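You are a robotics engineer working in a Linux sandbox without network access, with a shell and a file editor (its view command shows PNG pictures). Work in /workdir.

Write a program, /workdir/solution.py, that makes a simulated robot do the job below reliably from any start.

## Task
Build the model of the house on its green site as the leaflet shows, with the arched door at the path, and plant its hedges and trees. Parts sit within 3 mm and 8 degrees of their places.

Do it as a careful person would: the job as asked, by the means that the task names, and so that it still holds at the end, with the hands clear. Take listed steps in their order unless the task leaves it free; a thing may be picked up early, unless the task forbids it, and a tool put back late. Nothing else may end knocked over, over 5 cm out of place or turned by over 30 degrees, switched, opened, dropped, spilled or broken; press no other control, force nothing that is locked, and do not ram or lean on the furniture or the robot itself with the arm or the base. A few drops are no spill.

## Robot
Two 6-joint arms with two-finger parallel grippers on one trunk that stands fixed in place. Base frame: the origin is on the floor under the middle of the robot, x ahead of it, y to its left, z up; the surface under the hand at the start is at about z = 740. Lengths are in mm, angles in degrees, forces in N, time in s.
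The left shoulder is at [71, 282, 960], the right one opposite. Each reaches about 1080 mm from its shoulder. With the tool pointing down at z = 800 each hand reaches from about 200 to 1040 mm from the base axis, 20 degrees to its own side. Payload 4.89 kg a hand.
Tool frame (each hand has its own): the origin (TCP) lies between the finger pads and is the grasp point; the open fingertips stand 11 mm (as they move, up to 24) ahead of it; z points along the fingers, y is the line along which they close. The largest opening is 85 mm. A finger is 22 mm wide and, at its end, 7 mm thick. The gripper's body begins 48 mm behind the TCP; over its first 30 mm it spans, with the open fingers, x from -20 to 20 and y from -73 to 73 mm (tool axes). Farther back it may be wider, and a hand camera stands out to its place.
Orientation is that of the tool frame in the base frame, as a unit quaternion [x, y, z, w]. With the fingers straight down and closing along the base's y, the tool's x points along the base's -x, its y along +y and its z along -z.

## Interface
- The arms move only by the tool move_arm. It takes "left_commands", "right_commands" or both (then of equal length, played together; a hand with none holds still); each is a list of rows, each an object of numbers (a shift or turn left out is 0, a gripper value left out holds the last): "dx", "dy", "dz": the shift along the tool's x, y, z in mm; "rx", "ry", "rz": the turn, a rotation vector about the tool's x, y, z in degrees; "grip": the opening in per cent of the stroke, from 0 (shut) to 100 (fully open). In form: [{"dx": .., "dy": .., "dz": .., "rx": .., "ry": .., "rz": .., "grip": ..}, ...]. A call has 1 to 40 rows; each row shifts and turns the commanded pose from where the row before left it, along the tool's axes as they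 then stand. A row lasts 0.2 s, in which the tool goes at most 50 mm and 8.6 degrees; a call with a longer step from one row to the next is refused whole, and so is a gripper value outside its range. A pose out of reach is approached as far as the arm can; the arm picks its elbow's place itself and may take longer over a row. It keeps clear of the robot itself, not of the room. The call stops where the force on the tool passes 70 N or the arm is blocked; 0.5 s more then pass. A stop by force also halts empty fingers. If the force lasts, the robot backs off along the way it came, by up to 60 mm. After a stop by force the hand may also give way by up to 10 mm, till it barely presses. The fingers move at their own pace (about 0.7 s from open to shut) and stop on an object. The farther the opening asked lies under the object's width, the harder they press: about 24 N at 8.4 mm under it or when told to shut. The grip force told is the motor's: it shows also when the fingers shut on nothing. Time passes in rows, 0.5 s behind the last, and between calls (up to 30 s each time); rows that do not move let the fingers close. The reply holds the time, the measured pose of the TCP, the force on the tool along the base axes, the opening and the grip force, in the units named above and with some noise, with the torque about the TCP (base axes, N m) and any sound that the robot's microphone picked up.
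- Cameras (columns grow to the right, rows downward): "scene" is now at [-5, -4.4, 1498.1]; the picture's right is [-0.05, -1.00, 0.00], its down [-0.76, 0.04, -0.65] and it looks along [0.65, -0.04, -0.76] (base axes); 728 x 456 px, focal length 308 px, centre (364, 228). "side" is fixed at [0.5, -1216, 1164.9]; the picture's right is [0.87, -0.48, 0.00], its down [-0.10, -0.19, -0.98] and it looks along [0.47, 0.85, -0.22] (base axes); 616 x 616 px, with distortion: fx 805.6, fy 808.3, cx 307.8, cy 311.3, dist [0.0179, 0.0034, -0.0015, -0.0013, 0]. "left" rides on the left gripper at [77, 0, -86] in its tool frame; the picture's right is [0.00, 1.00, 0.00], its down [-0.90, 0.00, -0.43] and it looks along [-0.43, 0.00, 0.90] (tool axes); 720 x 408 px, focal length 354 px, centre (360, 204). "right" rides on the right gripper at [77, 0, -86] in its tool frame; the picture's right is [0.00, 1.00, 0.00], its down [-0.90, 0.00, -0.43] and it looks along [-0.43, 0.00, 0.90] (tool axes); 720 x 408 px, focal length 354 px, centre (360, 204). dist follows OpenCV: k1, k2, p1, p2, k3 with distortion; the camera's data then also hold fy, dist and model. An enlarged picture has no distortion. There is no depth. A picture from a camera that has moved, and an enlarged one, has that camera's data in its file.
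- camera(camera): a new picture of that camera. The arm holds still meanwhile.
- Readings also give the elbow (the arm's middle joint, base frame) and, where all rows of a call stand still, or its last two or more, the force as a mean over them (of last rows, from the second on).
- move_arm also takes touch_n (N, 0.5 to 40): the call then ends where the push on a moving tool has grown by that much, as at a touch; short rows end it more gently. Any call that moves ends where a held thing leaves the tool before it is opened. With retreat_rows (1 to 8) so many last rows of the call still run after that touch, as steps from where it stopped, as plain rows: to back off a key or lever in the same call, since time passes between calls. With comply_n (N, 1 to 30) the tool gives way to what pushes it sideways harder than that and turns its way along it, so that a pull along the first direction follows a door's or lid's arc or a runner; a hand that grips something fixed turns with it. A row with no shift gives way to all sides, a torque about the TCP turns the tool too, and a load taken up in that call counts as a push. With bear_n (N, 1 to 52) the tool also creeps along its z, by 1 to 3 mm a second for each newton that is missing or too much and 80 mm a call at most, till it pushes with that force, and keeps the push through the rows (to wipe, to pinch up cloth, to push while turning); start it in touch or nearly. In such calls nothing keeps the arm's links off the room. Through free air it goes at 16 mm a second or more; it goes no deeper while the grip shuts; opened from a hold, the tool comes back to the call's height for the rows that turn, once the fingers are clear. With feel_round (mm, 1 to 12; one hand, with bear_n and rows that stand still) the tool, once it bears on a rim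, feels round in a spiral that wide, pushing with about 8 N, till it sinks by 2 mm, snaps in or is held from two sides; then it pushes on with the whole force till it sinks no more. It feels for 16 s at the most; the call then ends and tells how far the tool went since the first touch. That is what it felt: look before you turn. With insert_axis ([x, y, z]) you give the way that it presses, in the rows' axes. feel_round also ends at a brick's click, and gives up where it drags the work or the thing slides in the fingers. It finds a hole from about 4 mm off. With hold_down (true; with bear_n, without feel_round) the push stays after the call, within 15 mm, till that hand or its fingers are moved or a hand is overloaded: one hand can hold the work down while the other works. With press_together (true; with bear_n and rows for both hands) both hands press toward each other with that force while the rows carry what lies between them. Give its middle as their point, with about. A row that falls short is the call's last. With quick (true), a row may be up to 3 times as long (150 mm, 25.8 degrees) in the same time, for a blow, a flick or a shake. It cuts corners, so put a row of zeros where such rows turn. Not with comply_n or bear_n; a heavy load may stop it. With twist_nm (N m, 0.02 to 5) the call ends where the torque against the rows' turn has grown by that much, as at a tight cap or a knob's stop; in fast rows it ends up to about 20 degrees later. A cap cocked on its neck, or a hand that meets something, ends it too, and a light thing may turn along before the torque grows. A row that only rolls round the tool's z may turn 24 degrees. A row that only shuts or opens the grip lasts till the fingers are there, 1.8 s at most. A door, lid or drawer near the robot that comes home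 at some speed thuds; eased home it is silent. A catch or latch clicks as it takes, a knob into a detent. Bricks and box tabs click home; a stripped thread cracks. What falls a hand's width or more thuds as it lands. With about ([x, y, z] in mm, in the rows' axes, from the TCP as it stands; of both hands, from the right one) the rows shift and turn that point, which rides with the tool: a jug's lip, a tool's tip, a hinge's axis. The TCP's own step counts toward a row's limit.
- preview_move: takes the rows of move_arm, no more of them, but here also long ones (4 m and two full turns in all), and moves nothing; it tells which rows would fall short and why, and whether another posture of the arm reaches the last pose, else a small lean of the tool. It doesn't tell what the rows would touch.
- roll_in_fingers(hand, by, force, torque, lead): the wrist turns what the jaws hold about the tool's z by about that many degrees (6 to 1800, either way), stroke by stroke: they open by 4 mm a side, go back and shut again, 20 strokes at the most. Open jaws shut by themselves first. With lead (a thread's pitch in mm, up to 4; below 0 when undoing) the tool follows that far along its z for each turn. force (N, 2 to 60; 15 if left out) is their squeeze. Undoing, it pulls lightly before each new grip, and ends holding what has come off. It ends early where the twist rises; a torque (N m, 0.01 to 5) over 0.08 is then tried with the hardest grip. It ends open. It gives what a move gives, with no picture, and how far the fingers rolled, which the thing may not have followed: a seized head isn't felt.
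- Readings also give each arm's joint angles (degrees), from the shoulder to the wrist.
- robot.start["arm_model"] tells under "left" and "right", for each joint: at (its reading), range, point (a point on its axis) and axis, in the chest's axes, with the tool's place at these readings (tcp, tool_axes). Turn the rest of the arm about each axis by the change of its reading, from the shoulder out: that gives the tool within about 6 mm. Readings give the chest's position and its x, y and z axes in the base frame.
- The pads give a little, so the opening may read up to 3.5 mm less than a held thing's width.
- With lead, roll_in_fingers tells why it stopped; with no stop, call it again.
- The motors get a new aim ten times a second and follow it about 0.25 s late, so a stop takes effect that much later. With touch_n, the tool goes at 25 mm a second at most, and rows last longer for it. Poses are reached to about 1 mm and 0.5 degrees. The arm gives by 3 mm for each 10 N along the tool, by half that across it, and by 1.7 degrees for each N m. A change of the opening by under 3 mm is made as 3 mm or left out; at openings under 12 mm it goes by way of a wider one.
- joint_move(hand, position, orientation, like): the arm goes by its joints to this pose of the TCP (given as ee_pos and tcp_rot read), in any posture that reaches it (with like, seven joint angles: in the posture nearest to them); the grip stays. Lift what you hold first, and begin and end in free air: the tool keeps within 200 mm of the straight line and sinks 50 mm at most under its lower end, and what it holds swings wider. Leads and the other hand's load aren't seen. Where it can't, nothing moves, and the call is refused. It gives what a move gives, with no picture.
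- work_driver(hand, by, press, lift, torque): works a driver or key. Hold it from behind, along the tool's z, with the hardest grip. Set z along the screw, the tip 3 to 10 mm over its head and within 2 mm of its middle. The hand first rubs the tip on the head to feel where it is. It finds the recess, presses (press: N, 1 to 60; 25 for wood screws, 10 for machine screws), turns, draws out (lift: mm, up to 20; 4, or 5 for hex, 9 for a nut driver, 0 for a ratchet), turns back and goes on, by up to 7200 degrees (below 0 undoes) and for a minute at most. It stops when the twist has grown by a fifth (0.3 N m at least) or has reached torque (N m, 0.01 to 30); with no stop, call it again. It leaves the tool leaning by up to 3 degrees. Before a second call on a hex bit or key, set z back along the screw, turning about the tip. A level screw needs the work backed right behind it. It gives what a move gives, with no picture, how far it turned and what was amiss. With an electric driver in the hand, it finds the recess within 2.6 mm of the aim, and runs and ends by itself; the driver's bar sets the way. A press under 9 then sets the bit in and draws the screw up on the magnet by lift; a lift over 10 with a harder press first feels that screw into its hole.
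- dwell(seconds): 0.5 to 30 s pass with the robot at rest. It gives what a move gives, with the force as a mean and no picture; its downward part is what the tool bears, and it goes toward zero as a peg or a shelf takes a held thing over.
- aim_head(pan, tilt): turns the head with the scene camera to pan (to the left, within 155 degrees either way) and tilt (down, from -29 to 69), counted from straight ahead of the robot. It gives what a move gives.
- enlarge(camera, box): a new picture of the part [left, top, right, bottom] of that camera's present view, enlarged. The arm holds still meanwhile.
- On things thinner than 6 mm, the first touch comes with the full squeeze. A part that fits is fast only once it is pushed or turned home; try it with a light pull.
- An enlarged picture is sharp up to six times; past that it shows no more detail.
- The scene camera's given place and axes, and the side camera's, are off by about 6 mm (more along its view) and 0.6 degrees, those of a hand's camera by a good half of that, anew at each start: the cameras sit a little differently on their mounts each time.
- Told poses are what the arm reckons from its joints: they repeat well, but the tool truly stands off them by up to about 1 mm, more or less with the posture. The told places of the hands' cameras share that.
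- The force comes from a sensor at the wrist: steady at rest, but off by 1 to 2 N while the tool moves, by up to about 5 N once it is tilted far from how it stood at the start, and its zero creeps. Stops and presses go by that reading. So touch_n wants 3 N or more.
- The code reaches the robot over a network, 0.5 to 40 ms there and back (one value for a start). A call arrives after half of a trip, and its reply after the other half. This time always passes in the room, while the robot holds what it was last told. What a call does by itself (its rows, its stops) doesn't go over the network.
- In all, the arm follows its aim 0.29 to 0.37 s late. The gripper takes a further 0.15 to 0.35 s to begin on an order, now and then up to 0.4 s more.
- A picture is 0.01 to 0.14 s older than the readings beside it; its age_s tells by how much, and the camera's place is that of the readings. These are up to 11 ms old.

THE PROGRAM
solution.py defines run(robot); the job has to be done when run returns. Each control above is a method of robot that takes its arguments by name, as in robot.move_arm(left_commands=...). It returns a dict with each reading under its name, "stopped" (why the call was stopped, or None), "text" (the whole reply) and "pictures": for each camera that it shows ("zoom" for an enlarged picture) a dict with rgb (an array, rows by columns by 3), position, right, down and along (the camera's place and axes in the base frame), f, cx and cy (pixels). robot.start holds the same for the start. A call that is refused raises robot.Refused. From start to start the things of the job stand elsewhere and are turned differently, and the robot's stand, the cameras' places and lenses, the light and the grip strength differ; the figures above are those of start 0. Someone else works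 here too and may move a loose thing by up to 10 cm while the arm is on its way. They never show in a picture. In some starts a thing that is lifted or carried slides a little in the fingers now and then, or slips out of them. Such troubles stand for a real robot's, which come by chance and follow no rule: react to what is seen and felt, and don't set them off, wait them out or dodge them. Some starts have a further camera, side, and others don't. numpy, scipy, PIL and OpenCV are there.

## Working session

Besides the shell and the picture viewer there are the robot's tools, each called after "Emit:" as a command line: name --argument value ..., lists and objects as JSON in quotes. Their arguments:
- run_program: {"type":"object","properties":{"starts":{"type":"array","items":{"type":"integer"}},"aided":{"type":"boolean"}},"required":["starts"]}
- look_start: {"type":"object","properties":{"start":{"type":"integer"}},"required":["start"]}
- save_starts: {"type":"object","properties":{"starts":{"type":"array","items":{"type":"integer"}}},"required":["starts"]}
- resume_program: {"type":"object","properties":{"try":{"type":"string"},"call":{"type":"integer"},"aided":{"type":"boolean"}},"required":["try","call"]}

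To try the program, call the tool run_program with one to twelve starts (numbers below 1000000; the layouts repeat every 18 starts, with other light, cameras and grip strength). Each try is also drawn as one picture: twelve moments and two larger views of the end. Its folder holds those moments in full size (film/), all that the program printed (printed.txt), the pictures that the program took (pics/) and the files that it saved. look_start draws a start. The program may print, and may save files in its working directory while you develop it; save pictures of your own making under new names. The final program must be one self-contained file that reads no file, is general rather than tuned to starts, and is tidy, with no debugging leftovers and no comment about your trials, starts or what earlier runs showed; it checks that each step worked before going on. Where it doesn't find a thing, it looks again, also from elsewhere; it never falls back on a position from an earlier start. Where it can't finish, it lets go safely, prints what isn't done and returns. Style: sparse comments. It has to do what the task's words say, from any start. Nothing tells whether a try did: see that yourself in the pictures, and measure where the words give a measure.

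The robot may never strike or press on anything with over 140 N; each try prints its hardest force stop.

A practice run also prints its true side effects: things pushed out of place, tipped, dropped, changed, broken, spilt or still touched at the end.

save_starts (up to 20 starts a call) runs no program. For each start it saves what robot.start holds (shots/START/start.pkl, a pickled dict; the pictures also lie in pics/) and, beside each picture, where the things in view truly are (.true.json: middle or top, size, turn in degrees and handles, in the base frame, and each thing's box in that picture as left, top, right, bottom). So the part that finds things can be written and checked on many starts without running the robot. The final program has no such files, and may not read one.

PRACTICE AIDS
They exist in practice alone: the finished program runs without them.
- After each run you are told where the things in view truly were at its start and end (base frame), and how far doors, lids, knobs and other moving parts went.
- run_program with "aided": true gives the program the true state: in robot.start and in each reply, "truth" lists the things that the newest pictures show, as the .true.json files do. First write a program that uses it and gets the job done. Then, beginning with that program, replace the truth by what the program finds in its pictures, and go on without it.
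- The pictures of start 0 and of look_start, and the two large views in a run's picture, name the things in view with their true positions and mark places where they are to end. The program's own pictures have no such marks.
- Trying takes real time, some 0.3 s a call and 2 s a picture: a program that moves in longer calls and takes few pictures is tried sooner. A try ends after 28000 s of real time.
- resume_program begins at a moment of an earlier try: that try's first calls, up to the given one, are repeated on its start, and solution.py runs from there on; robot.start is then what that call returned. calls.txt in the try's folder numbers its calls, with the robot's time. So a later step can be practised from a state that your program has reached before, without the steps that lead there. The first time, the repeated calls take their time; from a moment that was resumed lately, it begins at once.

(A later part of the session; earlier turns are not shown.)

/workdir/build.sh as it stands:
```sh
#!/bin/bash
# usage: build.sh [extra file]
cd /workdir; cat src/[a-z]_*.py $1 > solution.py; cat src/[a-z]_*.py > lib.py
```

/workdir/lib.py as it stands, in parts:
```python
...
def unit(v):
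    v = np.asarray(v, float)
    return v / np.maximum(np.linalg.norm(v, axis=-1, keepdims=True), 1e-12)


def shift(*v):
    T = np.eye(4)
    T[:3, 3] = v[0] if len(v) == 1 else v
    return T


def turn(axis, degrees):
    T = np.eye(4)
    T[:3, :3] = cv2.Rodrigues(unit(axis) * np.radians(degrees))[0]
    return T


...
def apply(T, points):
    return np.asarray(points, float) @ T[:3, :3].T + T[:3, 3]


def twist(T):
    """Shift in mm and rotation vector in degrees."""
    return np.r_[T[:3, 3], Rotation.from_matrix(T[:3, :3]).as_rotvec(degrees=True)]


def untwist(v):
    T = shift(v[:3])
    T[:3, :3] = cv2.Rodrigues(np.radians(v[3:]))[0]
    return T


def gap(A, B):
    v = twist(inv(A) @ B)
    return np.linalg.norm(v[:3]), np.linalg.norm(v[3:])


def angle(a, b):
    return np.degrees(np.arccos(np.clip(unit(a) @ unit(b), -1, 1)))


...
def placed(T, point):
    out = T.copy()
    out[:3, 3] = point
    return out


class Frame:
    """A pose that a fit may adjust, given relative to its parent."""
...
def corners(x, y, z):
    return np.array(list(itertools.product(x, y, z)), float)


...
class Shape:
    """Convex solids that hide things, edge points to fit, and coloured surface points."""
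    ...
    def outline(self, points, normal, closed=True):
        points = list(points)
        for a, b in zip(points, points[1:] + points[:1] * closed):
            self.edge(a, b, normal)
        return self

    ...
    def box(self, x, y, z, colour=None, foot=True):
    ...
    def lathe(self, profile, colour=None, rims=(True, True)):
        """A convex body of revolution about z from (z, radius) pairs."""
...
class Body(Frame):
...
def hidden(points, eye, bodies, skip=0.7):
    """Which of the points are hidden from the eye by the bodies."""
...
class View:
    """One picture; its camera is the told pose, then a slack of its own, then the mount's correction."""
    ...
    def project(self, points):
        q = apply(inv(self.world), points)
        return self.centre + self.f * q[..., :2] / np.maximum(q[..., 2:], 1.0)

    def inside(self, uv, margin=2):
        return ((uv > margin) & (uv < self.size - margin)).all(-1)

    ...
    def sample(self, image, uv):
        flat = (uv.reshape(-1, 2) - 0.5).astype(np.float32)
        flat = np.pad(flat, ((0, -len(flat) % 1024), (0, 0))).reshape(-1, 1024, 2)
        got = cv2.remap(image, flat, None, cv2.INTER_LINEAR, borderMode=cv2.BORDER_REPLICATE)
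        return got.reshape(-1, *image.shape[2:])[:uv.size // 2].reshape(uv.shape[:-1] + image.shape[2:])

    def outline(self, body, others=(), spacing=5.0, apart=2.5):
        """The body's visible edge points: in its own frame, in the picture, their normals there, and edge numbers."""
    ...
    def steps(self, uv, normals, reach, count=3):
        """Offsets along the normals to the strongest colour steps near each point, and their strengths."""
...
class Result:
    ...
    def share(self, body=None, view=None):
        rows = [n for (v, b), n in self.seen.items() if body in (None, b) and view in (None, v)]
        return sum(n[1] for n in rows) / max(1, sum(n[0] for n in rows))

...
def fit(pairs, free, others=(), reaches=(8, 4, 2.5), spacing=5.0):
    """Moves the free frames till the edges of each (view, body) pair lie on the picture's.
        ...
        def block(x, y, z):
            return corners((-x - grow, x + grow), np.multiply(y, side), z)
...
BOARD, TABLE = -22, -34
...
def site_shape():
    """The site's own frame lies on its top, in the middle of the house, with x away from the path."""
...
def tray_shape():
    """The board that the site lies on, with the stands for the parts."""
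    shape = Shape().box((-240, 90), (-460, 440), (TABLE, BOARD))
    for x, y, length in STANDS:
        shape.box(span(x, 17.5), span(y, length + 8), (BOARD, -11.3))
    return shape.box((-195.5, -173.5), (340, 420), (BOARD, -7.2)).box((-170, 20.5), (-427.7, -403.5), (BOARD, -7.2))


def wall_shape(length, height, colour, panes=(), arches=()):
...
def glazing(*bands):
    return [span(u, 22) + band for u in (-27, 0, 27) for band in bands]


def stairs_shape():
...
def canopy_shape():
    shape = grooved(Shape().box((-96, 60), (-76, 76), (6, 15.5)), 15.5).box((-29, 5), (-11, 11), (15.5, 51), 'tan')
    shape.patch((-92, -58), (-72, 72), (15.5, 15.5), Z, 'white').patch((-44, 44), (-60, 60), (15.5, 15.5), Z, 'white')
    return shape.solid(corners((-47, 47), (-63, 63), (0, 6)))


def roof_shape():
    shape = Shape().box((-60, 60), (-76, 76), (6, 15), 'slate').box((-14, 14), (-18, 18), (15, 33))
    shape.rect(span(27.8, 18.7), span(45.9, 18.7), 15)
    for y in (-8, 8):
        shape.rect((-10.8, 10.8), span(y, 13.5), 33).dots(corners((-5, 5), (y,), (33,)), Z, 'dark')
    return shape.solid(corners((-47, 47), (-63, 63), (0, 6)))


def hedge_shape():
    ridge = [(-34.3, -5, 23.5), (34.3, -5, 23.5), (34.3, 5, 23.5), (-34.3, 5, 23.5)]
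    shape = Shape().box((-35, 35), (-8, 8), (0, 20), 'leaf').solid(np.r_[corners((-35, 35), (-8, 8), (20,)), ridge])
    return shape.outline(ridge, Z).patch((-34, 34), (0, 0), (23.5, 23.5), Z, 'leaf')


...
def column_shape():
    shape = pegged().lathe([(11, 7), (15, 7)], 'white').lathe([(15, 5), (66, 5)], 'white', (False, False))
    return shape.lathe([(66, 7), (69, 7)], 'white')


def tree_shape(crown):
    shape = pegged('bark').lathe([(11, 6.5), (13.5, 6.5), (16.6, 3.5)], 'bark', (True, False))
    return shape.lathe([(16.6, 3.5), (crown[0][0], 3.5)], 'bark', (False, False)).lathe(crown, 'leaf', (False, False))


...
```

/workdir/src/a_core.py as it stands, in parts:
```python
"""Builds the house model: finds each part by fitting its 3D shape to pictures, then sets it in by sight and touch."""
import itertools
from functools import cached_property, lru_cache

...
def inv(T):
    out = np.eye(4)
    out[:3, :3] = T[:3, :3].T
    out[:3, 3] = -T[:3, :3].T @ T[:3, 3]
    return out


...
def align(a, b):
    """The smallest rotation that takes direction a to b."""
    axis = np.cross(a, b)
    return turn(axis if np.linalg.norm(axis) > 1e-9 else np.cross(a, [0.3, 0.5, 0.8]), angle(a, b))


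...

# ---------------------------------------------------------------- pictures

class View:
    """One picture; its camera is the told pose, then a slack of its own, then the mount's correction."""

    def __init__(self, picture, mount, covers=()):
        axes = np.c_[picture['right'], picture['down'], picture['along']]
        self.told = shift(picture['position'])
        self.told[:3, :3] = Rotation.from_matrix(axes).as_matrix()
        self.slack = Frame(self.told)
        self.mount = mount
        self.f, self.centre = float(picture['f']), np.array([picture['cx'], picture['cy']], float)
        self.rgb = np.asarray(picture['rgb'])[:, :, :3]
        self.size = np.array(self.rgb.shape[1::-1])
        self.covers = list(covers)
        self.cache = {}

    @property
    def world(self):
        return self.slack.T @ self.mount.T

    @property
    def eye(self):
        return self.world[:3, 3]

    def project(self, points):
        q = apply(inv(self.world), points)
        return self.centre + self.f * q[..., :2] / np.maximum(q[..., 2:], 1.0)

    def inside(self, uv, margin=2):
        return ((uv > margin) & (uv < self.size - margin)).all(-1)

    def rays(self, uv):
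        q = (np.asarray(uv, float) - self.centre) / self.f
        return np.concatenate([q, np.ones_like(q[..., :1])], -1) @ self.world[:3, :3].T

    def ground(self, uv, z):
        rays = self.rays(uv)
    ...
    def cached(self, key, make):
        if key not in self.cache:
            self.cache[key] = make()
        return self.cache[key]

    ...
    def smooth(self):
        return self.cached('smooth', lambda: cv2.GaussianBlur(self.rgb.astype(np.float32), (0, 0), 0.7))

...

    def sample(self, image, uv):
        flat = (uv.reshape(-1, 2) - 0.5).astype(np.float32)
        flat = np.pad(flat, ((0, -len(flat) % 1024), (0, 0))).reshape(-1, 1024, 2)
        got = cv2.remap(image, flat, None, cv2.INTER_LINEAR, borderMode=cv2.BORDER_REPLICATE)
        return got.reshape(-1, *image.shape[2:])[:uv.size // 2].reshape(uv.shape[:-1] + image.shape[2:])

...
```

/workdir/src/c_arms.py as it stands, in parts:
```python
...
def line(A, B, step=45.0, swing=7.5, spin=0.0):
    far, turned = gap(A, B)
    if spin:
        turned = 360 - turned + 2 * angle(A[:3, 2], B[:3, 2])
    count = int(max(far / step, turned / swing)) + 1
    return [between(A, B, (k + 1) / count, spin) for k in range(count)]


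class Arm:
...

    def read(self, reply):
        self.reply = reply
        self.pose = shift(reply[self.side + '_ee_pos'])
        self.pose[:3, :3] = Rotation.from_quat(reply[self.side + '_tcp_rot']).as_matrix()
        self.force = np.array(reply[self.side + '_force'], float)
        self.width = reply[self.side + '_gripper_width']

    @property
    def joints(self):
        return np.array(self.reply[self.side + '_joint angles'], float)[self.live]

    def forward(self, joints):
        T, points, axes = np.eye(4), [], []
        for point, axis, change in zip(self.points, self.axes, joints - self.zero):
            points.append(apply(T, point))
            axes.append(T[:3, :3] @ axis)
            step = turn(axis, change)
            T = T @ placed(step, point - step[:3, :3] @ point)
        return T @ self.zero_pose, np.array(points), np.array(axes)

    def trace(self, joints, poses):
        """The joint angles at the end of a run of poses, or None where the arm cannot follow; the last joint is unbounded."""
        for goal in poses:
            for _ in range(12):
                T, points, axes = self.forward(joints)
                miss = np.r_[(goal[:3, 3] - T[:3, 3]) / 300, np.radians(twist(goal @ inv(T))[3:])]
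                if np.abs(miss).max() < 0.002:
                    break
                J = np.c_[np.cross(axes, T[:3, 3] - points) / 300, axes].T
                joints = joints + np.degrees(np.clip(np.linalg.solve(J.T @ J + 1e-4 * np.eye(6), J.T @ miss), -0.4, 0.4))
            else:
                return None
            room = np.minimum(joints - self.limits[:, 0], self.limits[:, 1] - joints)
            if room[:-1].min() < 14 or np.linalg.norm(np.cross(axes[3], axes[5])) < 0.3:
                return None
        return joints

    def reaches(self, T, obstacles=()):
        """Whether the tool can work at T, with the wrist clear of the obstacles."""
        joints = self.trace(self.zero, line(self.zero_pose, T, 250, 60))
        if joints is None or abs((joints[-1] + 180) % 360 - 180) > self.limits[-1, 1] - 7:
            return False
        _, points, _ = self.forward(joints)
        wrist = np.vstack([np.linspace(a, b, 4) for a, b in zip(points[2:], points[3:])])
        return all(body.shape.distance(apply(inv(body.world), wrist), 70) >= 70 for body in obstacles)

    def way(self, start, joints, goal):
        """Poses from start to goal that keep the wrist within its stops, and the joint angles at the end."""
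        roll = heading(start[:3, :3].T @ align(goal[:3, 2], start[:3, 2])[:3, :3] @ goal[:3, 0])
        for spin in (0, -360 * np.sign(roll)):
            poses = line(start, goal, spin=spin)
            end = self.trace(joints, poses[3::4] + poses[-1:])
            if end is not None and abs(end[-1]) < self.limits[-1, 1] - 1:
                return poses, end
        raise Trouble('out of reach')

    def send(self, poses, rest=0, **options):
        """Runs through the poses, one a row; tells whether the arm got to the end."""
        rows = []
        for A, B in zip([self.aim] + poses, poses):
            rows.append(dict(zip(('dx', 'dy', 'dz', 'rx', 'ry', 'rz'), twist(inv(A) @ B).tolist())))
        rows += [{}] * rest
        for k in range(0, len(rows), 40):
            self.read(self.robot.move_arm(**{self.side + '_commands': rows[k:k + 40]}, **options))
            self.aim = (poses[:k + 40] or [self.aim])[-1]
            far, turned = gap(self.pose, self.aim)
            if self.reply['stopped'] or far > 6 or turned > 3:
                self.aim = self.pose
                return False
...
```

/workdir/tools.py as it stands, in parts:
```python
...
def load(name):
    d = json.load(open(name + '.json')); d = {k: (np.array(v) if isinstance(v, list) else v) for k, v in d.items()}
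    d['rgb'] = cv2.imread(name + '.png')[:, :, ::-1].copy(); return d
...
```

```bash
cd /workdir && cat > src/b_parts.py <<'EOF'


# ---------------------------------------------------------------- the parts

class Kind:
    """A sort of part, with its origin in the middle of its foot and z up.

    order: how many turns about z look alike (0: round); rests: the directions that can point down;
    pinches: (point, closing axis, width, cost); foot: the size of a square-edged foot; depth: how far it goes in.
    """

    def __init__(self, name, shape, order, rests, pinches, depth, foot=None):
        self.name, self.shape, self.order, self.depth, self.foot = name, shape, order, depth, foot
        self.rests = [unit(r) for r in rests]
        self.pinches = [(np.array(p, float), axis, width, cost) for p, axis, width, cost in pinches]
        self.alike = [turn(Z, a) for a in np.arange(0, 360, 360 / (order or 24))]

    def miss(self, T, goal):
        """How far, in mm and degrees, the part at T is from the goal."""
        far = np.linalg.norm(apply(T, self.shape.middle * Z) - apply(goal, self.shape.middle * Z))
        return far, min(gap(T @ S, goal)[1] for S in self.alike) if self.order else angle(T[:3, 2], goal[:3, 2])


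def wall(name, length, height, colour, panes=(), arches=()):
    pinches = [((u, 0, height - 13), Y, 6, abs(u) / 4) for u in (0, -15, 15)]
    rests = [-Z, Y, -Y] if arches else [-Z, Y]
    return Kind(name, wall_shape(length, height, colour, panes, arches), 1 if arches else 2, rests, pinches, 7, (length, 6))


def tree(name, crown, pinches, lying):
    return Kind(name, tree_shape(crown), 0, [-Z, lying], pinches, 11)


PARTITION = wall('partition', 60, 58, 'tan', [(-8, 8, 9, 46)])
STONE = wall('stone wall', 140, 66, 'stone', [(-46, -24, 30, 50), (24, 46, 30, 50)])
ARCHED = wall('arched wall', 140, 66, 'white', arches=[(-41, -19, 21, 56.5), (10, 38, 9, 58.5)])
TALL_GLAZED = wall('tall glazed wall', 95, 66, 'blue', glazing((12, 47), (51, 60)))
SHORT_WHITE = wall('short white wall', 95, 66, 'white', [(-15, 15, 28, 52)])
LONG_SLATTED = wall('long slatted wall', 140, 54, 'rust')
LOW_GLAZED = wall('low glazed wall', 95, 54, 'blue', glazing((18, 36), (40, 48)))
SHORT_SLATTED = wall('short slatted wall', 95, 54, 'rust')
STAIRS = Kind('staircase', stairs_shape(), 1, [-Z, Y, -Y, X, (-7, 0, 8)],
              [((10, 0, 32), Y, 22, 0), ((8, 0, 22), Y, 22, 1), ((0, 0, 6), X, 56, 12)], 6)
COLUMN = Kind('column', column_shape(), 0, [-Z, X, Z], [((0, 0, 67.5), Y, 14, 0), ((0, 0, 40), Y, 10, 2)], 11)
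CANOPY = Kind('canopy floor', canopy_shape(), 1, [-Z], [((-12, 0, 37), Y, 22, 0), ((-12, 0, 37), X, 34, 3)], 6)
ROOF = Kind('roof', roof_shape(), 1, [-Z], [((0, 0, 24), X, 28, 0), ((0, 0, 24), Y, 36, 0)], 6)
CHIMNEY = Kind('chimney', Shape().box((-9, 9), (-9, 9), (0, 36), 'brick').lathe([(36, 4.9), (44, 4.25)], None, (False, True)),
               4, [-Z, X], [((0, 0, 26), Y, 18, 0)], 6)
HEDGE = Kind('hedge', hedge_shape(), 2, [-Z, Y, Z],
             [((u, 0, 14), Y, 16, abs(u) / 3) for u in (0, -12, 12, -22, 22)] + [((0, 0, 14), X, 70, 10)], 6, (70, 16))
ROUND_TREE = tree('round tree', [(31, 5), (41.5, 16.9), (52, 19.5), (62, 18.5), (70.5, 12.1), (74, 2)],
                  [((0, 0, 53), Y, 38.5, 0)], (0.945, 0, -0.33))
CYPRESS = tree('cypress', [(17.5, 2.5), (31, 10.85), (51, 10.9), (75, 6.9), (92, 1)], [((0, 0, 46), Y, 21.6, 0)], X)

# The leaflet's order: the kind, what it stands on, and its place there (x, y, height of the rim, turn).
LEAFLET = [
    (PARTITION, None, (0, -18, 0, 0)), (STAIRS, None, (0, 38, 0, 0)),
    (STONE, None, (51, 0, 0, 90)), (ARCHED, None, (-51, 0, 0, -90)),
    (TALL_GLAZED, None, (0, -67, 0, 0)), (SHORT_WHITE, None, (0, 67, 0, 0)),
    (COLUMN, None, (-84, -60, 0, 0)), (COLUMN, None, (-84, 60, 0, 0)),
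    (CANOPY, None, (0, 0, 59, 0)),
    (LONG_SLATTED, CANOPY, (51, 0, 15.5, 90)), (LONG_SLATTED, CANOPY, (-51, 0, 15.5, 90)),
    (LOW_GLAZED, CANOPY, (0, -67, 15.5, 0)), (SHORT_SLATTED, CANOPY, (0, 67, 15.5, 0)),
    (ROOF, CANOPY, (0, 0, 62.5, 0)), (CHIMNEY, ROOF, (27.8, 45.9, 15, 0)),
    (CYPRESS, None, (-45, -122, 0, 0)), (ROUND_TREE, None, (35, 112, 0, 0)), (ROUND_TREE, None, (40, -122, 0, 0)),
    (HEDGE, None, (-127, 75, 0, 90)), (HEDGE, None, (-127, -100, 0, 90)),
]
EOF
./build.sh; cat > dev.py <<'EOF'
import glob, json, pickle, time, sys
from lib import *
from tools import load
np.set_printoptions(suppress=True,precision=2,linewidth=200)
NAMES={'arched wall':ARCHED,'stone wall':STONE,'long slatted wall':LONG_SLATTED,'short white wall':SHORT_WHITE,'tall glazed wall':TALL_GLAZED,'short slatted wall':SHORT_SLATTED,'low glazed wall':LOW_GLAZED,'partition':PARTITION,'staircase':STAIRS,'porch column':COLUMN,'canopy floor':CANOPY,'flat roof':ROOF,'chimney':CHIMNEY,'hedge':HEDGE}
def folder(k): return sorted(glob.glob(f'runs/01[123]_start{k}'))[-1]+'/'
def truths(things):
    out=[]
    for t in things:
        if t['name'] not in NAMES: continue
        kind=NAMES[t['name']]; R=turn(Z,t['yaw']+(90 if kind in (STAIRS,CANOPY,ROOF) else 0))
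        out.append((kind,placed(R,t['centre']-apply(R,kind.shape.middle)),t['tilt']))
    return out
def truth(k):
    out=truths(json.load(open(f'shots/{k}/pics/000_scene.true.json'))['things'])
    return out, shift([T for kd,T,_ in out if kd is STONE][0][:3,3]-[20,242,-19])
def draw(view, bodies, others=(), gain=1.3, z=2):
    im = (255*(view.rgb[:,:,::-1]/255.)**(1/gain)).astype(np.uint8); im=cv2.resize(im,None,fx=z,fy=z,interpolation=cv2.INTER_CUBIC)
    for b in bodies:
        p,uv,n,_=view.outline(b,others,4)
        if not len(p): continue
        off,st=view.steps(uv,n,3)
        for q,o in zip(uv,np.abs(off).min(1)):
            cv2.circle(im,(int(q[0]*z*8-4),int(q[1]*z*8-4)),6*z,(255,255,0) if o<1.3 else (0,0,255),-1,cv2.LINE_AA,3)
    return im
def mosaic(ims,out,cols=2,w=720):
    ims=[cv2.resize(i,(w,int(w*0.6)),interpolation=cv2.INTER_AREA) for i in ims]
    while len(ims)%cols: ims.append(ims[0]*0)
    cv2.imwrite(out,np.vstack([np.hstack(ims[i:i+cols]) for i in range(0,len(ims),cols)]))
EOF
cat > m2.py <<'EOF'
from dev import *
stats={}; cal={}
for k in range(18):
    parts,S=truth(k); d=folder(k); m=Frame()
    site=Body(site_shape(),S); tray=Body(tray_shape(),None,site); bodies=[Body(kd.shape,T) for kd,T,tilt in parts if not tilt]
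    vs=[View(load(d+f'S{i}'),m) for i in range(3)]
    v=View(load(d+'S3'),m); best=None
    v=vs[1]; _,uv,n,_=v.outline(site); g=np.stack([cv2.Sobel(v.smooth,-1,1,0),cv2.Sobel(v.smooth,-1,0,1)],-1); g=np.minimum(np.linalg.norm(g,axis=2),60).astype(np.float32)
    o=np.mgrid[-40:41:2,-40:41:2].reshape(2,-1).T; sc=(v.sample(g,uv+o[:,None])*np.abs(n)).sum(-1).mean(1); du=o[sc.argmax()]
    m.T=untwist(np.r_[0,0,0,np.degrees(du[1]/v.f),-np.degrees(du[0]/v.f),0])
    r=fit([(v,site) for v in vs],{m:[8,8,12,.8,.8,.8]},bodies,reaches=(8,5,3))
    r=fit([(v,b) for v in vs for b in [site,tray]+bodies],{m:[8,8,12,.8,.8,.8]},bodies+[site,tray],reaches=(5,3))
    cal[k]=m.T
    row={}
    for v in vs:
        for b in [site]+bodies:
            W=b.world; P=apply(W,b.shape.skin[:,:3]); N=b.shape.skin[:,3:]@W[:3,:3].T; uv=v.project(P)
            ok=v.inside(uv)&((N*unit(v.eye-P)).sum(1)>0.25)&~hidden(P,v.eye,bodies+[site,tray])
            c=np.log(v.sample(v.smooth,uv)+4)
            for paint in set(b.shape.paint[ok]):
                row.setdefault((paint,b is site),[]).append(np.c_[c[:,0]-c[:,1],c[:,2]-c[:,1],c.max(1)-np.log(np.percentile(v.rgb.max(2),90))][ok&(b.shape.paint==paint)])
        for nm,P in (('mat',corners((-215,-170),(-100,0,100),(-22,))),('table',corners((-265,),(-400,-300,-100,0,100,300),(-34,)))):
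            uv=v.project(apply(S,P)); c=np.log(v.sample(v.smooth,uv)+4); row.setdefault((nm,False),[]).append(np.c_[c[:,0]-c[:,1],c[:,2]-c[:,1],c.max(1)-np.log(np.percentile(v.rgb.max(2),90))][v.inside(uv)])
    ref=np.median(np.vstack(row['white',True]),0); print(k,round(r.share(),2),twist(m.T),ref,np.median(np.vstack(row['mat',False]),0))
    ref[2]=0
    for key,a in row.items(): stats.setdefault(key,[]).append(np.vstack(a)-ref)
for key,a in stats.items():
    a=np.vstack(a); print(str(key[0]).ljust(6),key[1],len(a),*np.percentile(a,[5,50,95],axis=0).T)
pickle.dump((stats,cal),open('colours.pkl','wb'))
EOF
python3 m2.py
```

```text
0 0.94 [-5.11 -2.89 -1.35  0.11 -0.07 -0.34] [-0.   -0.01  0.01] [-0.02  0.02 -0.53]
1 0.94 [-2.88  5.27  0.83 -0.34  0.18 -0.02] [ 0.12 -0.16  0.13] [ 0.04 -0.06 -0.72]
2 0.96 [-6.24 -2.    6.91  0.04  0.55 -0.45] [ 0.05 -0.13  0.05] [ 0.   -0.03 -0.7 ]
3 0.93 [-2.15 -2.77  2.99  0.13  0.39 -0.11] [ 0.08 -0.16  0.14] [ 0.02 -0.08 -0.65]
4 0.93 [ 0.85 -2.07 14.25 -0.16  0.11  0.12] [ 0.03 -0.12  0.01] [ 0.06 -0.08 -0.53]
5 0.93 [ 0.29 -3.31  9.08 -0.04 -0.08 -0.11] [ 0.03 -0.18  0.03] [ 0.03 -0.09 -0.62]
6 0.95 [-6.57 -2.8   7.11 -0.3   0.52  0.37] [ 0.09 -0.15  0.13] [-0.01 -0.06 -0.63]
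7 0.94 [ 2.48 -5.66  7.17  0.21  0.52 -0.68] [ 0.03 -0.17  0.02] [ 0.06 -0.09 -0.56]
8 0.94 [-3.82  3.79 -7.27  0.21  0.15 -0.03] [ 0.09 -0.13  0.09] [-0.   -0.04 -0.69]
9 0.97 [-2.93 -5.41  3.12  0.78 -0.2  -0.  ] [ 0.09 -0.13  0.02] [-0.   -0.02 -0.71]
10 0.96 [-1.78  3.1  -2.71 -0.24 -0.42 -0.72] [ 0.07 -0.12  0.09] [ 0.   -0.02 -0.65]
11 0.95 [ 3.88 -0.25 -0.6   0.14  0.   -0.14] [ 0.03 -0.14  0.1 ] [-0.   -0.04 -0.68]
12 0.94 [ -5.19   1.96 -11.27  -0.27   0.02   0.3 ] [ 0.02 -0.18  0.04] [ 0.01 -0.08 -0.62]
13 0.94 [ 5.    2.65 12.46 -0.32  0.37 -0.24] [ 0.01 -0.19  0.07] [ 0.03 -0.1  -0.58]
14 0.95 [-4.19  3.48 -1.93  0.63  0.52  0.09] [ 0.14 -0.15  0.11] [ 0.01 -0.05 -0.74]
15 0.94 [-0.99  3.87 -2.63  0.09 -0.29 -0.05] [ 0.   -0.12  0.01] [ 0.02 -0.12 -0.54]
16 0.93 [ 2.35 -0.42  5.54 -0.39  0.26  0.1 ] [ 0.04 -0.08  0.04] [ 0.    0.03 -0.56]
17 0.95 [ 2.05 -3.61  0.53 -0.02  0.7   0.27] [ 0.13 -0.19  0.12] [ 0.03 -0.09 -0.69]
lawn   True 3528 [-0.35 -0.26 -0.15] [-0.86 -0.78 -0.63] [-0.43 -0.28 -0.18]
white  False 5205 [-0.07  0.    0.16] [-0.14  0.03  0.11] [-0.57  0.01  0.16]
stone  False 1509 [0.02 0.17 0.34] [-0.16 -0.03  0.03] [-1.34 -1.01 -0.21]
rust   False 4171 [0.53 0.81 1.06] [-0.99 -0.74 -0.46] [-1.52 -1.08 -0.27]
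blue   False 773 [-0.44 -0.22  0.18] [0.07 0.37 0.51] [-1.5  -0.99 -0.2 ]
tan    False 2851 [0.1  0.2  0.35] [-0.54 -0.32 -0.18] [-0.91 -0.44  0.07]
brick  False 762 [0.57 1.19 1.38] [-0.53 -0.34 -0.  ] [-1.68 -1.04 -0.12]
leaf   False 810 [-0.41 -0.17  0.11] [-0.89 -0.64 -0.2 ] [-2.44 -1.89 -0.66]
mat    False 228 [-0.32 -0.04  0.04] [-0.6   0.09  0.12] [-0.89 -0.61 -0.47]
table  False 152 [0.06 0.14 0.23] [-0.24 -0.15 -0.11] [-0.2  -0.04  0.06]
white  True 2312 [-0.04  0.    0.03] [-0.01  0.    0.05] [0.01 0.03 0.17]
slate  False 1614 [0.07 0.16 0.52] [-0.11  0.09  0.14] [-2.22 -1.09 -0.93]
dark   False 130 [0.07 0.15 0.22] [0.11 0.26 0.32] [-1.97 -1.83 -1.58]
```

```bash
cd /workdir && mv src/c_arms.py src/d_arms.py && python3 - <<'EOF'
s=open('src/a_core.py').read()
a=s.index('# ---------------------------------------------------------------- pictures'); b=s.index('    @property\n    def world(self):\n        return self.slack.T')
s=s[:a]+'''# ---------------------------------------------------------------- pictures

# Log red and log blue over green against white, their spreads, and the range of log brightness.
PAINTS = {
    'lawn': (-0.26, -0.76, 0.14, 0.22, -0.9, 0.4), 'white': (0.04, 0.0, 0.13, 0.13, -0.75, 0.6),
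    'stone': (0.14, -0.03, 0.15, 0.11, -1.6, 0.0), 'rust': (0.8, -0.73, 0.25, 0.28, -2.1, 0.2),
    'blue': (-0.28, 0.38, 0.2, 0.18, -1.9, 0.2), 'tan': (0.22, -0.37, 0.13, 0.16, -1.3, 0.4),
    'brick': (1.1, -0.3, 0.3, 0.25, -2.1, 0.2), 'leaf': (-0.22, -0.66, 0.22, 0.27, -3.0, -0.35),
    'slate': (0.15, 0.08, 0.11, 0.11, -2.3, -0.6), 'bark': (0.55, -0.3, 0.35, 0.35, -3.5, -1.0),
    'dark': (0.15, 0.0, 0.6, 0.6, -4.5, -1.2),
}


class Mount(Frame):
    """How a camera truly sits, and what white looks like to it."""
    white = np.array([0.06, -0.13])


class View:
    """One picture; its camera is the told pose, then a slack of its own, then the mount's correction."""

    def __init__(self, picture, mount, covers=()):
        axes = np.c_[picture['right'], picture['down'], picture['along']]
        self.told = shift(picture['position'])
        self.told[:3, :3] = Rotation.from_matrix(axes).as_matrix()
        self.slack = Frame(self.told)
        self.mount = mount
        self.f, self.centre = float(picture['f']), np.array([picture['cx'], picture['cy']], float)
        self.rgb = np.ascontiguousarray(np.asarray(picture['rgb'])[:, :, :3])
        self.covers = list(covers)
        self.cache = {}

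    @property
    def size(self):
        return np.array(self.rgb.shape[1::-1])

'''+s[b:]
s=s.replace('''    def sample(self, image, uv):''','''    @property
    def tones(self):
        def measure():
            r, g, b = np.log(self.smooth + 4).transpose(2, 0, 1)
            light = np.maximum(r, np.maximum(g, b))
            return np.dstack([r - g, b - g, light - np.percentile(light[::4, ::4], 90)])
        return self.cached('tones', measure)

    def likeness(self, paint):
        """How much each pixel looks like the paint, from 0 to 1."""
        def measure():
            *middle, sr, sb, low, high = PAINTS[paint]
            off = (self.tones[..., :2] - self.mount.white - middle) / (sr, sb)
            light = self.tones[..., 2]
            misfit = (off ** 2).sum(-1) + (np.maximum(0, np.maximum(low - light, light - high)) / 0.2) ** 2
            return (1 / (1 + (misfit / 2) ** 2)).astype(np.float32)
        return self.cached((paint, *self.mount.white), measure)

    @property
    def ridges(self):
        """For eight directions: how clear an edge facing that way lies within a pixel."""
        def measure():
            gx, gy = (cv2.Sobel(self.smooth, -1, *d, scale=1 / 8) for d in ((1, 0), (0, 1)))
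            xx, yy, xy = (cv2.GaussianBlur(a.sum(-1), (0, 0), 0.7) for a in (gx * gx, gy * gy, gx * gy))
            facing = np.arctan2(2 * xy, xx - yy) / 2
            strength = np.hypot(2 * xy, xx - yy) ** 0.5
            clear = np.clip((strength - 1.3 * self.grain) / (1.5 * self.grain + 0.025 * self.smooth.max(-1)), 0, 1)
            return np.stack([cv2.dilate(clear * np.cos(facing - k * np.pi / 8) ** 8, np.ones((3, 3))) for k in range(8)]).astype(np.float32)
        return self.cached('ridges', measure)

    def scale(self, point):
        """Pixels to the millimetre at a point."""
        return self.f / max(1.0, (point - self.eye) @ self.world[:3, 2])

    def shrunk(self, by):
        steps = int(round(2 * np.log2(max(by, 1))))

        def make():
            small, factor = copy.copy(self), 2 ** (-steps / 2)
            small.rgb = cv2.resize(self.rgb, None, fx=factor, fy=factor, interpolation=cv2.INTER_AREA)
            small.f, small.centre, small.cache = self.f * factor, self.centre * factor, {'grain': max(0.5, self.grain * 0.8)}
            return small
        return self.cached(steps, make) if steps else self

    def skin(self, body, others=()):
        """The body's visible coloured points in the picture, and their paints."""
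        W = body.world
        points, normals = apply(W, body.shape.skin[:, :3]), body.shape.skin[:, 3:] @ W[:3, :3].T
        uv = self.project(points)
        keep = np.flatnonzero(self.inside(uv) & ((normals * unit(self.eye - points)).sum(1) > 0.2))
        keep = keep[~hidden(points[keep], self.eye, [body, *others, *self.covers], 2.5)]
        return uv[keep], body.shape.paint[keep]

    def sample(self, image, uv):''')
s=s.replace('import itertools\n','import copy\nimport itertools\n')
open('src/a_core.py','w').write(s)
EOF
cat > src/c_find.py <<'EOF'


# ---------------------------------------------------------------- finding things

def loose(body, deviations):
    """The stiffness for a fit in which the body's middle strays by so much along and about the base axes."""
    R = body.world[:3, :3]
    A = np.block([[R, R @ np.cross(body.shape.middle, np.eye(3)) * np.pi / 180], [0 * R, R]]) / np.array(deviations, float)[:, None]
    return A.T @ A


def facing(normals):
    return np.round(np.arctan2(normals[:, 1], normals[:, 0]) * 8 / np.pi).astype(int) % 8


def scan(view, body, spots, others=()):
    """How well the body matches the picture with its middle moved to each of the pixel spots."""
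    _, uv, normals, _ = view.outline(body, others, 3.0, 0)
    dots, paints = view.skin(body, others)
    if len(uv) < 6:
        return np.zeros(len(spots))
    moves = np.round(spots - view.project(body.middle)).astype(np.int32)

    def mean(maps, points, layers):
        some = slice(None, None, len(points) // 70 + 1)
        u, v = (points[some, k].astype(np.int32) + moves[:, k, None] for k in (0, 1))
        seen = (u >= 0) & (v >= 0) & (u < view.size[0]) & (v < view.size[1])
        return (np.take(maps, (layers[some] * view.size[1] + v) * view.size[0] + u, mode='clip') * seen).mean(1)

    score = mean(view.ridges, uv, facing(normals))
    for paint in set(paints):
        mine = dots[paints == paint]
        score += 0.6 * len(mine) / len(dots) * mean(view.likeness(paint), mine, np.zeros(len(mine), int))
    return score


def coarse(view, body):
    return view.shrunk(body.shape.radius * view.scale(body.middle) / 32)


def moved_to(view, body, spot):
    ray = view.rays(spot)
    return shift(view.eye + ray * view.f / view.scale(body.middle) - body.middle) @ body.world


def slide(view, body, within, others=()):
    """The pose to which the body has to slide across the picture, by so many mm at most, to match it best."""
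    view = coarse(view, body)
    reach = int(within * view.scale(body.middle)) + 1
    moves = np.mgrid[-reach:reach + 1, -reach:reach + 1].reshape(2, -1).T
    spots = view.project(body.middle) + moves
    score = scan(view, body, spots, others) - 0.06 * np.linalg.norm(moves, axis=1) / reach
    return moved_to(view, body, spots[score.argmax()])


class Match:
    """How well a body agrees with pictures: the shares of its edges and colours that are there, and the edge length seen."""

    def __init__(self, body, views, others=()):
        edges, colours, self.length = [np.zeros(0)], [np.zeros(0)], 0.0
        for view in views:
            view = view.shrunk(view.scale(body.middle) / 1.6)
            _, uv, normals, _ = view.outline(body, others, 2.5, 0)
            edges.append(view.ridges[facing(normals), uv[:, 1].astype(int), uv[:, 0].astype(int)])
            self.length = max(self.length, 2.5 * len(uv) / view.scale(body.middle))
            dots, paints = view.skin(body, others)
            for paint in set(paints):
                colours.append(view.sample(view.likeness(paint), dots[paints == paint]))
        edges, colours = np.concatenate(edges), np.concatenate(colours)
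        self.edges = edges.mean() if len(edges) > 8 else 0.0
        self.colours = colours.mean() if len(colours) > 2 else 0.5
        self.quality = 0.7 * self.edges + 0.3 * self.colours - max(0, 0.45 - self.colours)
        self.evidence = (self.quality - 0.5) * self.length ** 0.5


def refine(body, views, others=(), deviations=(6, 6, 1.5, 2, 2, 8)):
    """Fits a free-standing body to the pictures, coarsely first."""
    views = [v for v in views if v.inside(v.project(body.middle), -body.shape.radius * v.scale(body.middle) / 2)]
    stiffness = {body: loose(body, deviations)}
    fit([(coarse(v, body), body) for v in views], stiffness, others, (3,), 3.0)
    fit([(v.shrunk(v.scale(body.middle) / 2), body) for v in views], stiffness, others, (4, 2.5))
    return Match(body, views, others)


def ground(point, bodies):
    """The height of the highest solid under or over a point."""
    top = -np.inf
    for body in bodies:
        W = body.world
        p, up = apply(inv(W), point), W[2, :3]
        for planes, middle, radius, _ in body.shape.solids:
            if np.linalg.norm(np.cross(middle - p, up)) < radius:
                rate = planes[:, :3] @ up
                t = -(planes[:, :3] @ p + planes[:, 3]) / np.where(np.abs(rate) < 1e-9, 1e-9, rate)
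                if t[rate > -1e-9].min() > t[rate <= -1e-9].max():
                    top = max(top, point[2] + t[rate > -1e-9].min())
    return top


def resting(view, shape, R, spot, levels, bodies):
    """The pose, turned by R and seen at the spot, in which the shape lies on one of the levels."""
    rise = -apply(R, shape.hull - shape.middle)[:, 2].min()
    for level in levels:
        point = view.ground(spot, level + rise)
        if ground(point, bodies) > level - 3:
            break
    return placed(R, point - apply(R, shape.middle))


def search(view, kind, rests, levels, bodies, region, most=10):
    """Likely poses of a kind in a picture; region tells for points whether the thing may be there."""
    shape = kind.shape
    view = view.shrunk(shape.radius * view.scale(view.ground(view.size / 2, levels[-1])) / 32)
    paints, counts = np.unique(shape.paint, return_counts=True)
    spots = np.mgrid[1:view.size[0]:2, 1:view.size[1]:2].reshape(2, -1).T
    points = view.ground(spots, levels[-1] + 25)
    size = max(3, int(shape.radius * view.scale(view.ground(view.size / 2, levels[-1]))))
    colour = cv2.blur(view.likeness(paints[counts.argmax()]), (size, size))[spots[:, 1], spots[:, 0]]
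    busy = cv2.blur(view.ridges.max(0), (2 * size, 2 * size))[spots[:, 1], spots[:, 0]]
    promise = np.where(region(points) & (colour > 0.12), colour * np.minimum(busy, 0.4), 0)
    promise[hidden(points, view.eye, view.covers)] = 0
    cell, found = max(0.07 * view.f, 0.6 * size), []
    for _ in range(8):
        if promise.max() < 0.03:
            break
        near = np.abs(spots - spots[promise.argmax()]).max(1) <= cell
        anchor, some = spots[promise.argmax()], spots[near & (promise > 0)]
        promise[near] = 0
        for rest in rests:
            upright = abs(rest[2]) > 0.99
            for yaw in np.arange(0, 360 / kind.order if upright else 360, 7.5) if kind.order or not upright else [0]:
                R = turn(Z, yaw) @ align(rest, -Z)
                body = Body(shape, resting(view, shape, R, anchor, levels[-1:], ()))
                score = scan(view, body, some)
                found.append((score.max(), R, some[score.argmax()]))
    poses = []
    for score, R, spot in sorted(found, key=lambda f: -f[0])[:40 * most]:
        if len(poses) < most and all(np.abs(spot - s).max() > size / 3 or kind.miss(R, Q)[1] > 25 for Q, s in poses):
            poses.append((R, spot))
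    return [resting(view, shape, R, spot, levels, bodies) for R, spot in poses]
EOF
./build.sh; cat > m3.py <<'EOF'
from dev import *
stats,cal=pickle.load(open('colours.pkl','rb'))
ims=[]
for k in map(int,sys.argv[1:]):
    parts,S=truth(k); d=folder(k); m=Mount(cal[k])
    site=Body(site_shape(),S); tray=Body(tray_shape(),None,site)
    vs=[View(load(d+f'S{i}'),m) for i in range(3)]
    uv,p=vs[1].skin(site); m.white=np.median(vs[1].sample(vs[1].tones,uv[p=='white']),0)[:2]
    fixed=[Body(kd.shape,T) for kd,T,tilt in parts if kd.foot and kd is not HEDGE or kd is COLUMN]
    world=[site,tray]+fixed
    print(k,'slots',np.array([Match(b,vs,world).quality for b in fixed]))
    region=lambda P:(np.abs(apply(inv(S),P)[:,:2]-[-75,-10])<[290,560]).all(1)
    for kind in (STAIRS,CANOPY,ROOF,CHIMNEY,HEDGE,ROUND_TREE,CYPRESS):
        t=time.time(); out=[]
        for v in vs:
            for T in search(v,kind,kind.rests[:2 if not kind.order else 1],S[2,3]+np.array([0,BOARD]),world,region,5):
                b=Body(kind.shape,T); q=refine(b,vs,world); out.append((q,b))
        out.sort(key=lambda o:-o[0].evidence); line=[]; shown=[]
        for q,b in out:
            if any(np.all(np.array(kind.miss(b.T,T))<(8,15)) for T in shown): continue
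            shown.append(b.T); miss=min([kind.miss(b.T,T) for kd,T,_ in parts if kd is kind] or [(-1,-1)])
            line.append(f'{q.edges:.2f}/{q.colours:.2f} e{q.evidence:.1f} ({miss[0]:.0f},{miss[1]:.0f})')
        print('  ',kind.name[:7].ljust(7),f'{time.time()-t:.1f}s',' | '.join(line[:4]))
EOF
python3 m3.py 1 6 11
```

```text
1 slots [0.96 0.93 0.91 0.96 0.96 0.92 0.88 0.92 0.91 0.87 0.9 ]
   stairca 3.3s 0.97/0.65 e9.3 (1,2) | 0.73/0.73 e3.8 (428,123) | 0.63/0.76 e3.5 (718,146) | 0.61/0.73 e2.8 (428,57)
   canopy  2.5s 0.50/0.51 e0.2 (566,7) | 0.50/0.42 e-1.2 (544,83) | 0.37/0.51 e-1.5 (591,101) | 0.36/0.62 e-1.6 (574,141)
   roof    2.3s 0.97/0.73 e14.1 (1,0) | 0.94/0.73 e13.3 (1,180) | 0.59/0.66 e3.9 (21,90) | 0.58/0.58 e2.8 (22,90)
   chimney 0.8s 0.91/0.88 e5.9 (1,2) | 0.62/0.79 e2.6 (1,33) | 0.59/0.82 e2.4 (1,37) | 0.41/0.83 e0.5 (714,31)
   hedge   1.4s 0.94/0.75 e8.2 (128,42) | 0.88/0.76 e6.8 (1,3) | 0.80/0.56 e4.8 (140,85) | 0.69/0.75 e4.1 (365,86)
   round t 1.9s 0.52/0.59 e0.4 (-1,-1) | 0.60/0.50 e0.4 (-1,-1) | 0.41/0.74 e0.1 (-1,-1) | 0.44/0.53 e-0.3 (-1,-1)
   cypress 2.7s 0.92/0.88 e4.7 (-1,-1) | 0.81/0.78 e3.3 (-1,-1) | 0.82/0.51 e2.1 (-1,-1) | 0.79/0.56 e2.0 (-1,-1)
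6 slots [0.97 0.95 0.93 0.96 0.93 0.92 0.9  0.92 0.93 0.9  0.95]
   stairca 3.0s 0.86/0.72 e7.7 (4,3) | 0.87/0.86 e7.2 (17,177) | 0.64/0.85 e4.3 (5,168) | 0.64/0.78 e4.1 (340,11)
   canopy  2.4s 0.43/0.51 e-1.0 (578,89) | 0.45/0.47 e-1.5 (397,179) | 0.39/0.53 e-1.9 (483,96) | 0.43/0.42 e-2.1 (552,170)
   roof    2.3s 0.97/0.73 e13.9 (1,0) | 0.91/0.73 e12.3 (1,180) | 0.80/0.50 e3.0 (588,15) | 0.49/0.75 e2.3 (17,94)
   chimney 0.8s 0.91/0.94 e5.8 (1,2) | 0.60/0.84 e2.6 (1,30) | 0.60/0.73 e2.1 (1,27) | 0.65/0.45 e1.2 (143,15)
   hedge   1.4s 0.96/0.78 e8.6 (3,9) | 0.86/0.53 e5.4 (112,60) | 0.63/0.96 e3.9 (464,22) | 0.66/0.72 e3.7 (121,39)
   round t 2.1s 0.40/0.77 e0.1 (-1,-1) | 0.38/0.80 e0.0 (-1,-1) | 0.50/0.43 e-0.2 (-1,-1) | 0.45/0.46 e-0.5 (-1,-1)
   cypress 2.8s 0.92/0.91 e5.0 (-1,-1) | 0.79/0.76 e3.4 (-1,-1) | 0.72/0.71 e2.6 (-1,-1) | 0.70/0.56 e1.7 (-1,-1)
11 slots [0.96 0.95 0.95 0.96 0.93 0.9  0.93 0.91 0.92 0.85 0.9 ]
   stairca 3.4s 0.86/0.64 e7.3 (7,8) | 0.70/0.85 e5.2 (8,169) | 0.69/0.79 e4.5 (158,158) | 0.68/0.92 e4.5 (754,164)
   canopy  2.4s 0.48/0.71 e1.6 (573,103) | 0.47/0.57 e0.1 (610,131) | 0.40/0.71 e-0.3 (551,6) | 0.36/0.72 e-1.1 (575,43)
   roof    2.2s 0.96/0.78 e14.3 (1,0) | 0.90/0.78 e12.8 (1,180) | 0.44/0.75 e1.2 (19,88) | 0.40/0.82 e0.9 (17,94)
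   chimney 0.7s 0.89/0.87 e5.6 (1,3) | 0.72/0.79 e3.8 (1,18) | 0.66/0.86 e3.0 (2,22) | 0.00/0.50 e-0.0 (140,11)
   hedge   1.2s 0.95/0.91 e9.7 (1,2) | 0.96/0.81 e7.7 (222,57) | 0.71/0.98 e5.4 (436,62) | 0.79/0.52 e3.9 (230,36)
   round t 2.0s 0.34/0.84 e-0.1 (-1,-1) | 0.46/0.54 e-0.3 (-1,-1) | 0.38/0.61 e-0.6 (-1,-1) | 0.41/0.52 e-0.7 (-1,-1)
   cypress 2.6s 0.93/0.79 e4.5 (-1,-1) | 0.82/0.78 e3.4 (-1,-1) | 0.74/0.55 e1.8 (-1,-1) | 0.61/0.67 e1.6 (-1,-1)
```

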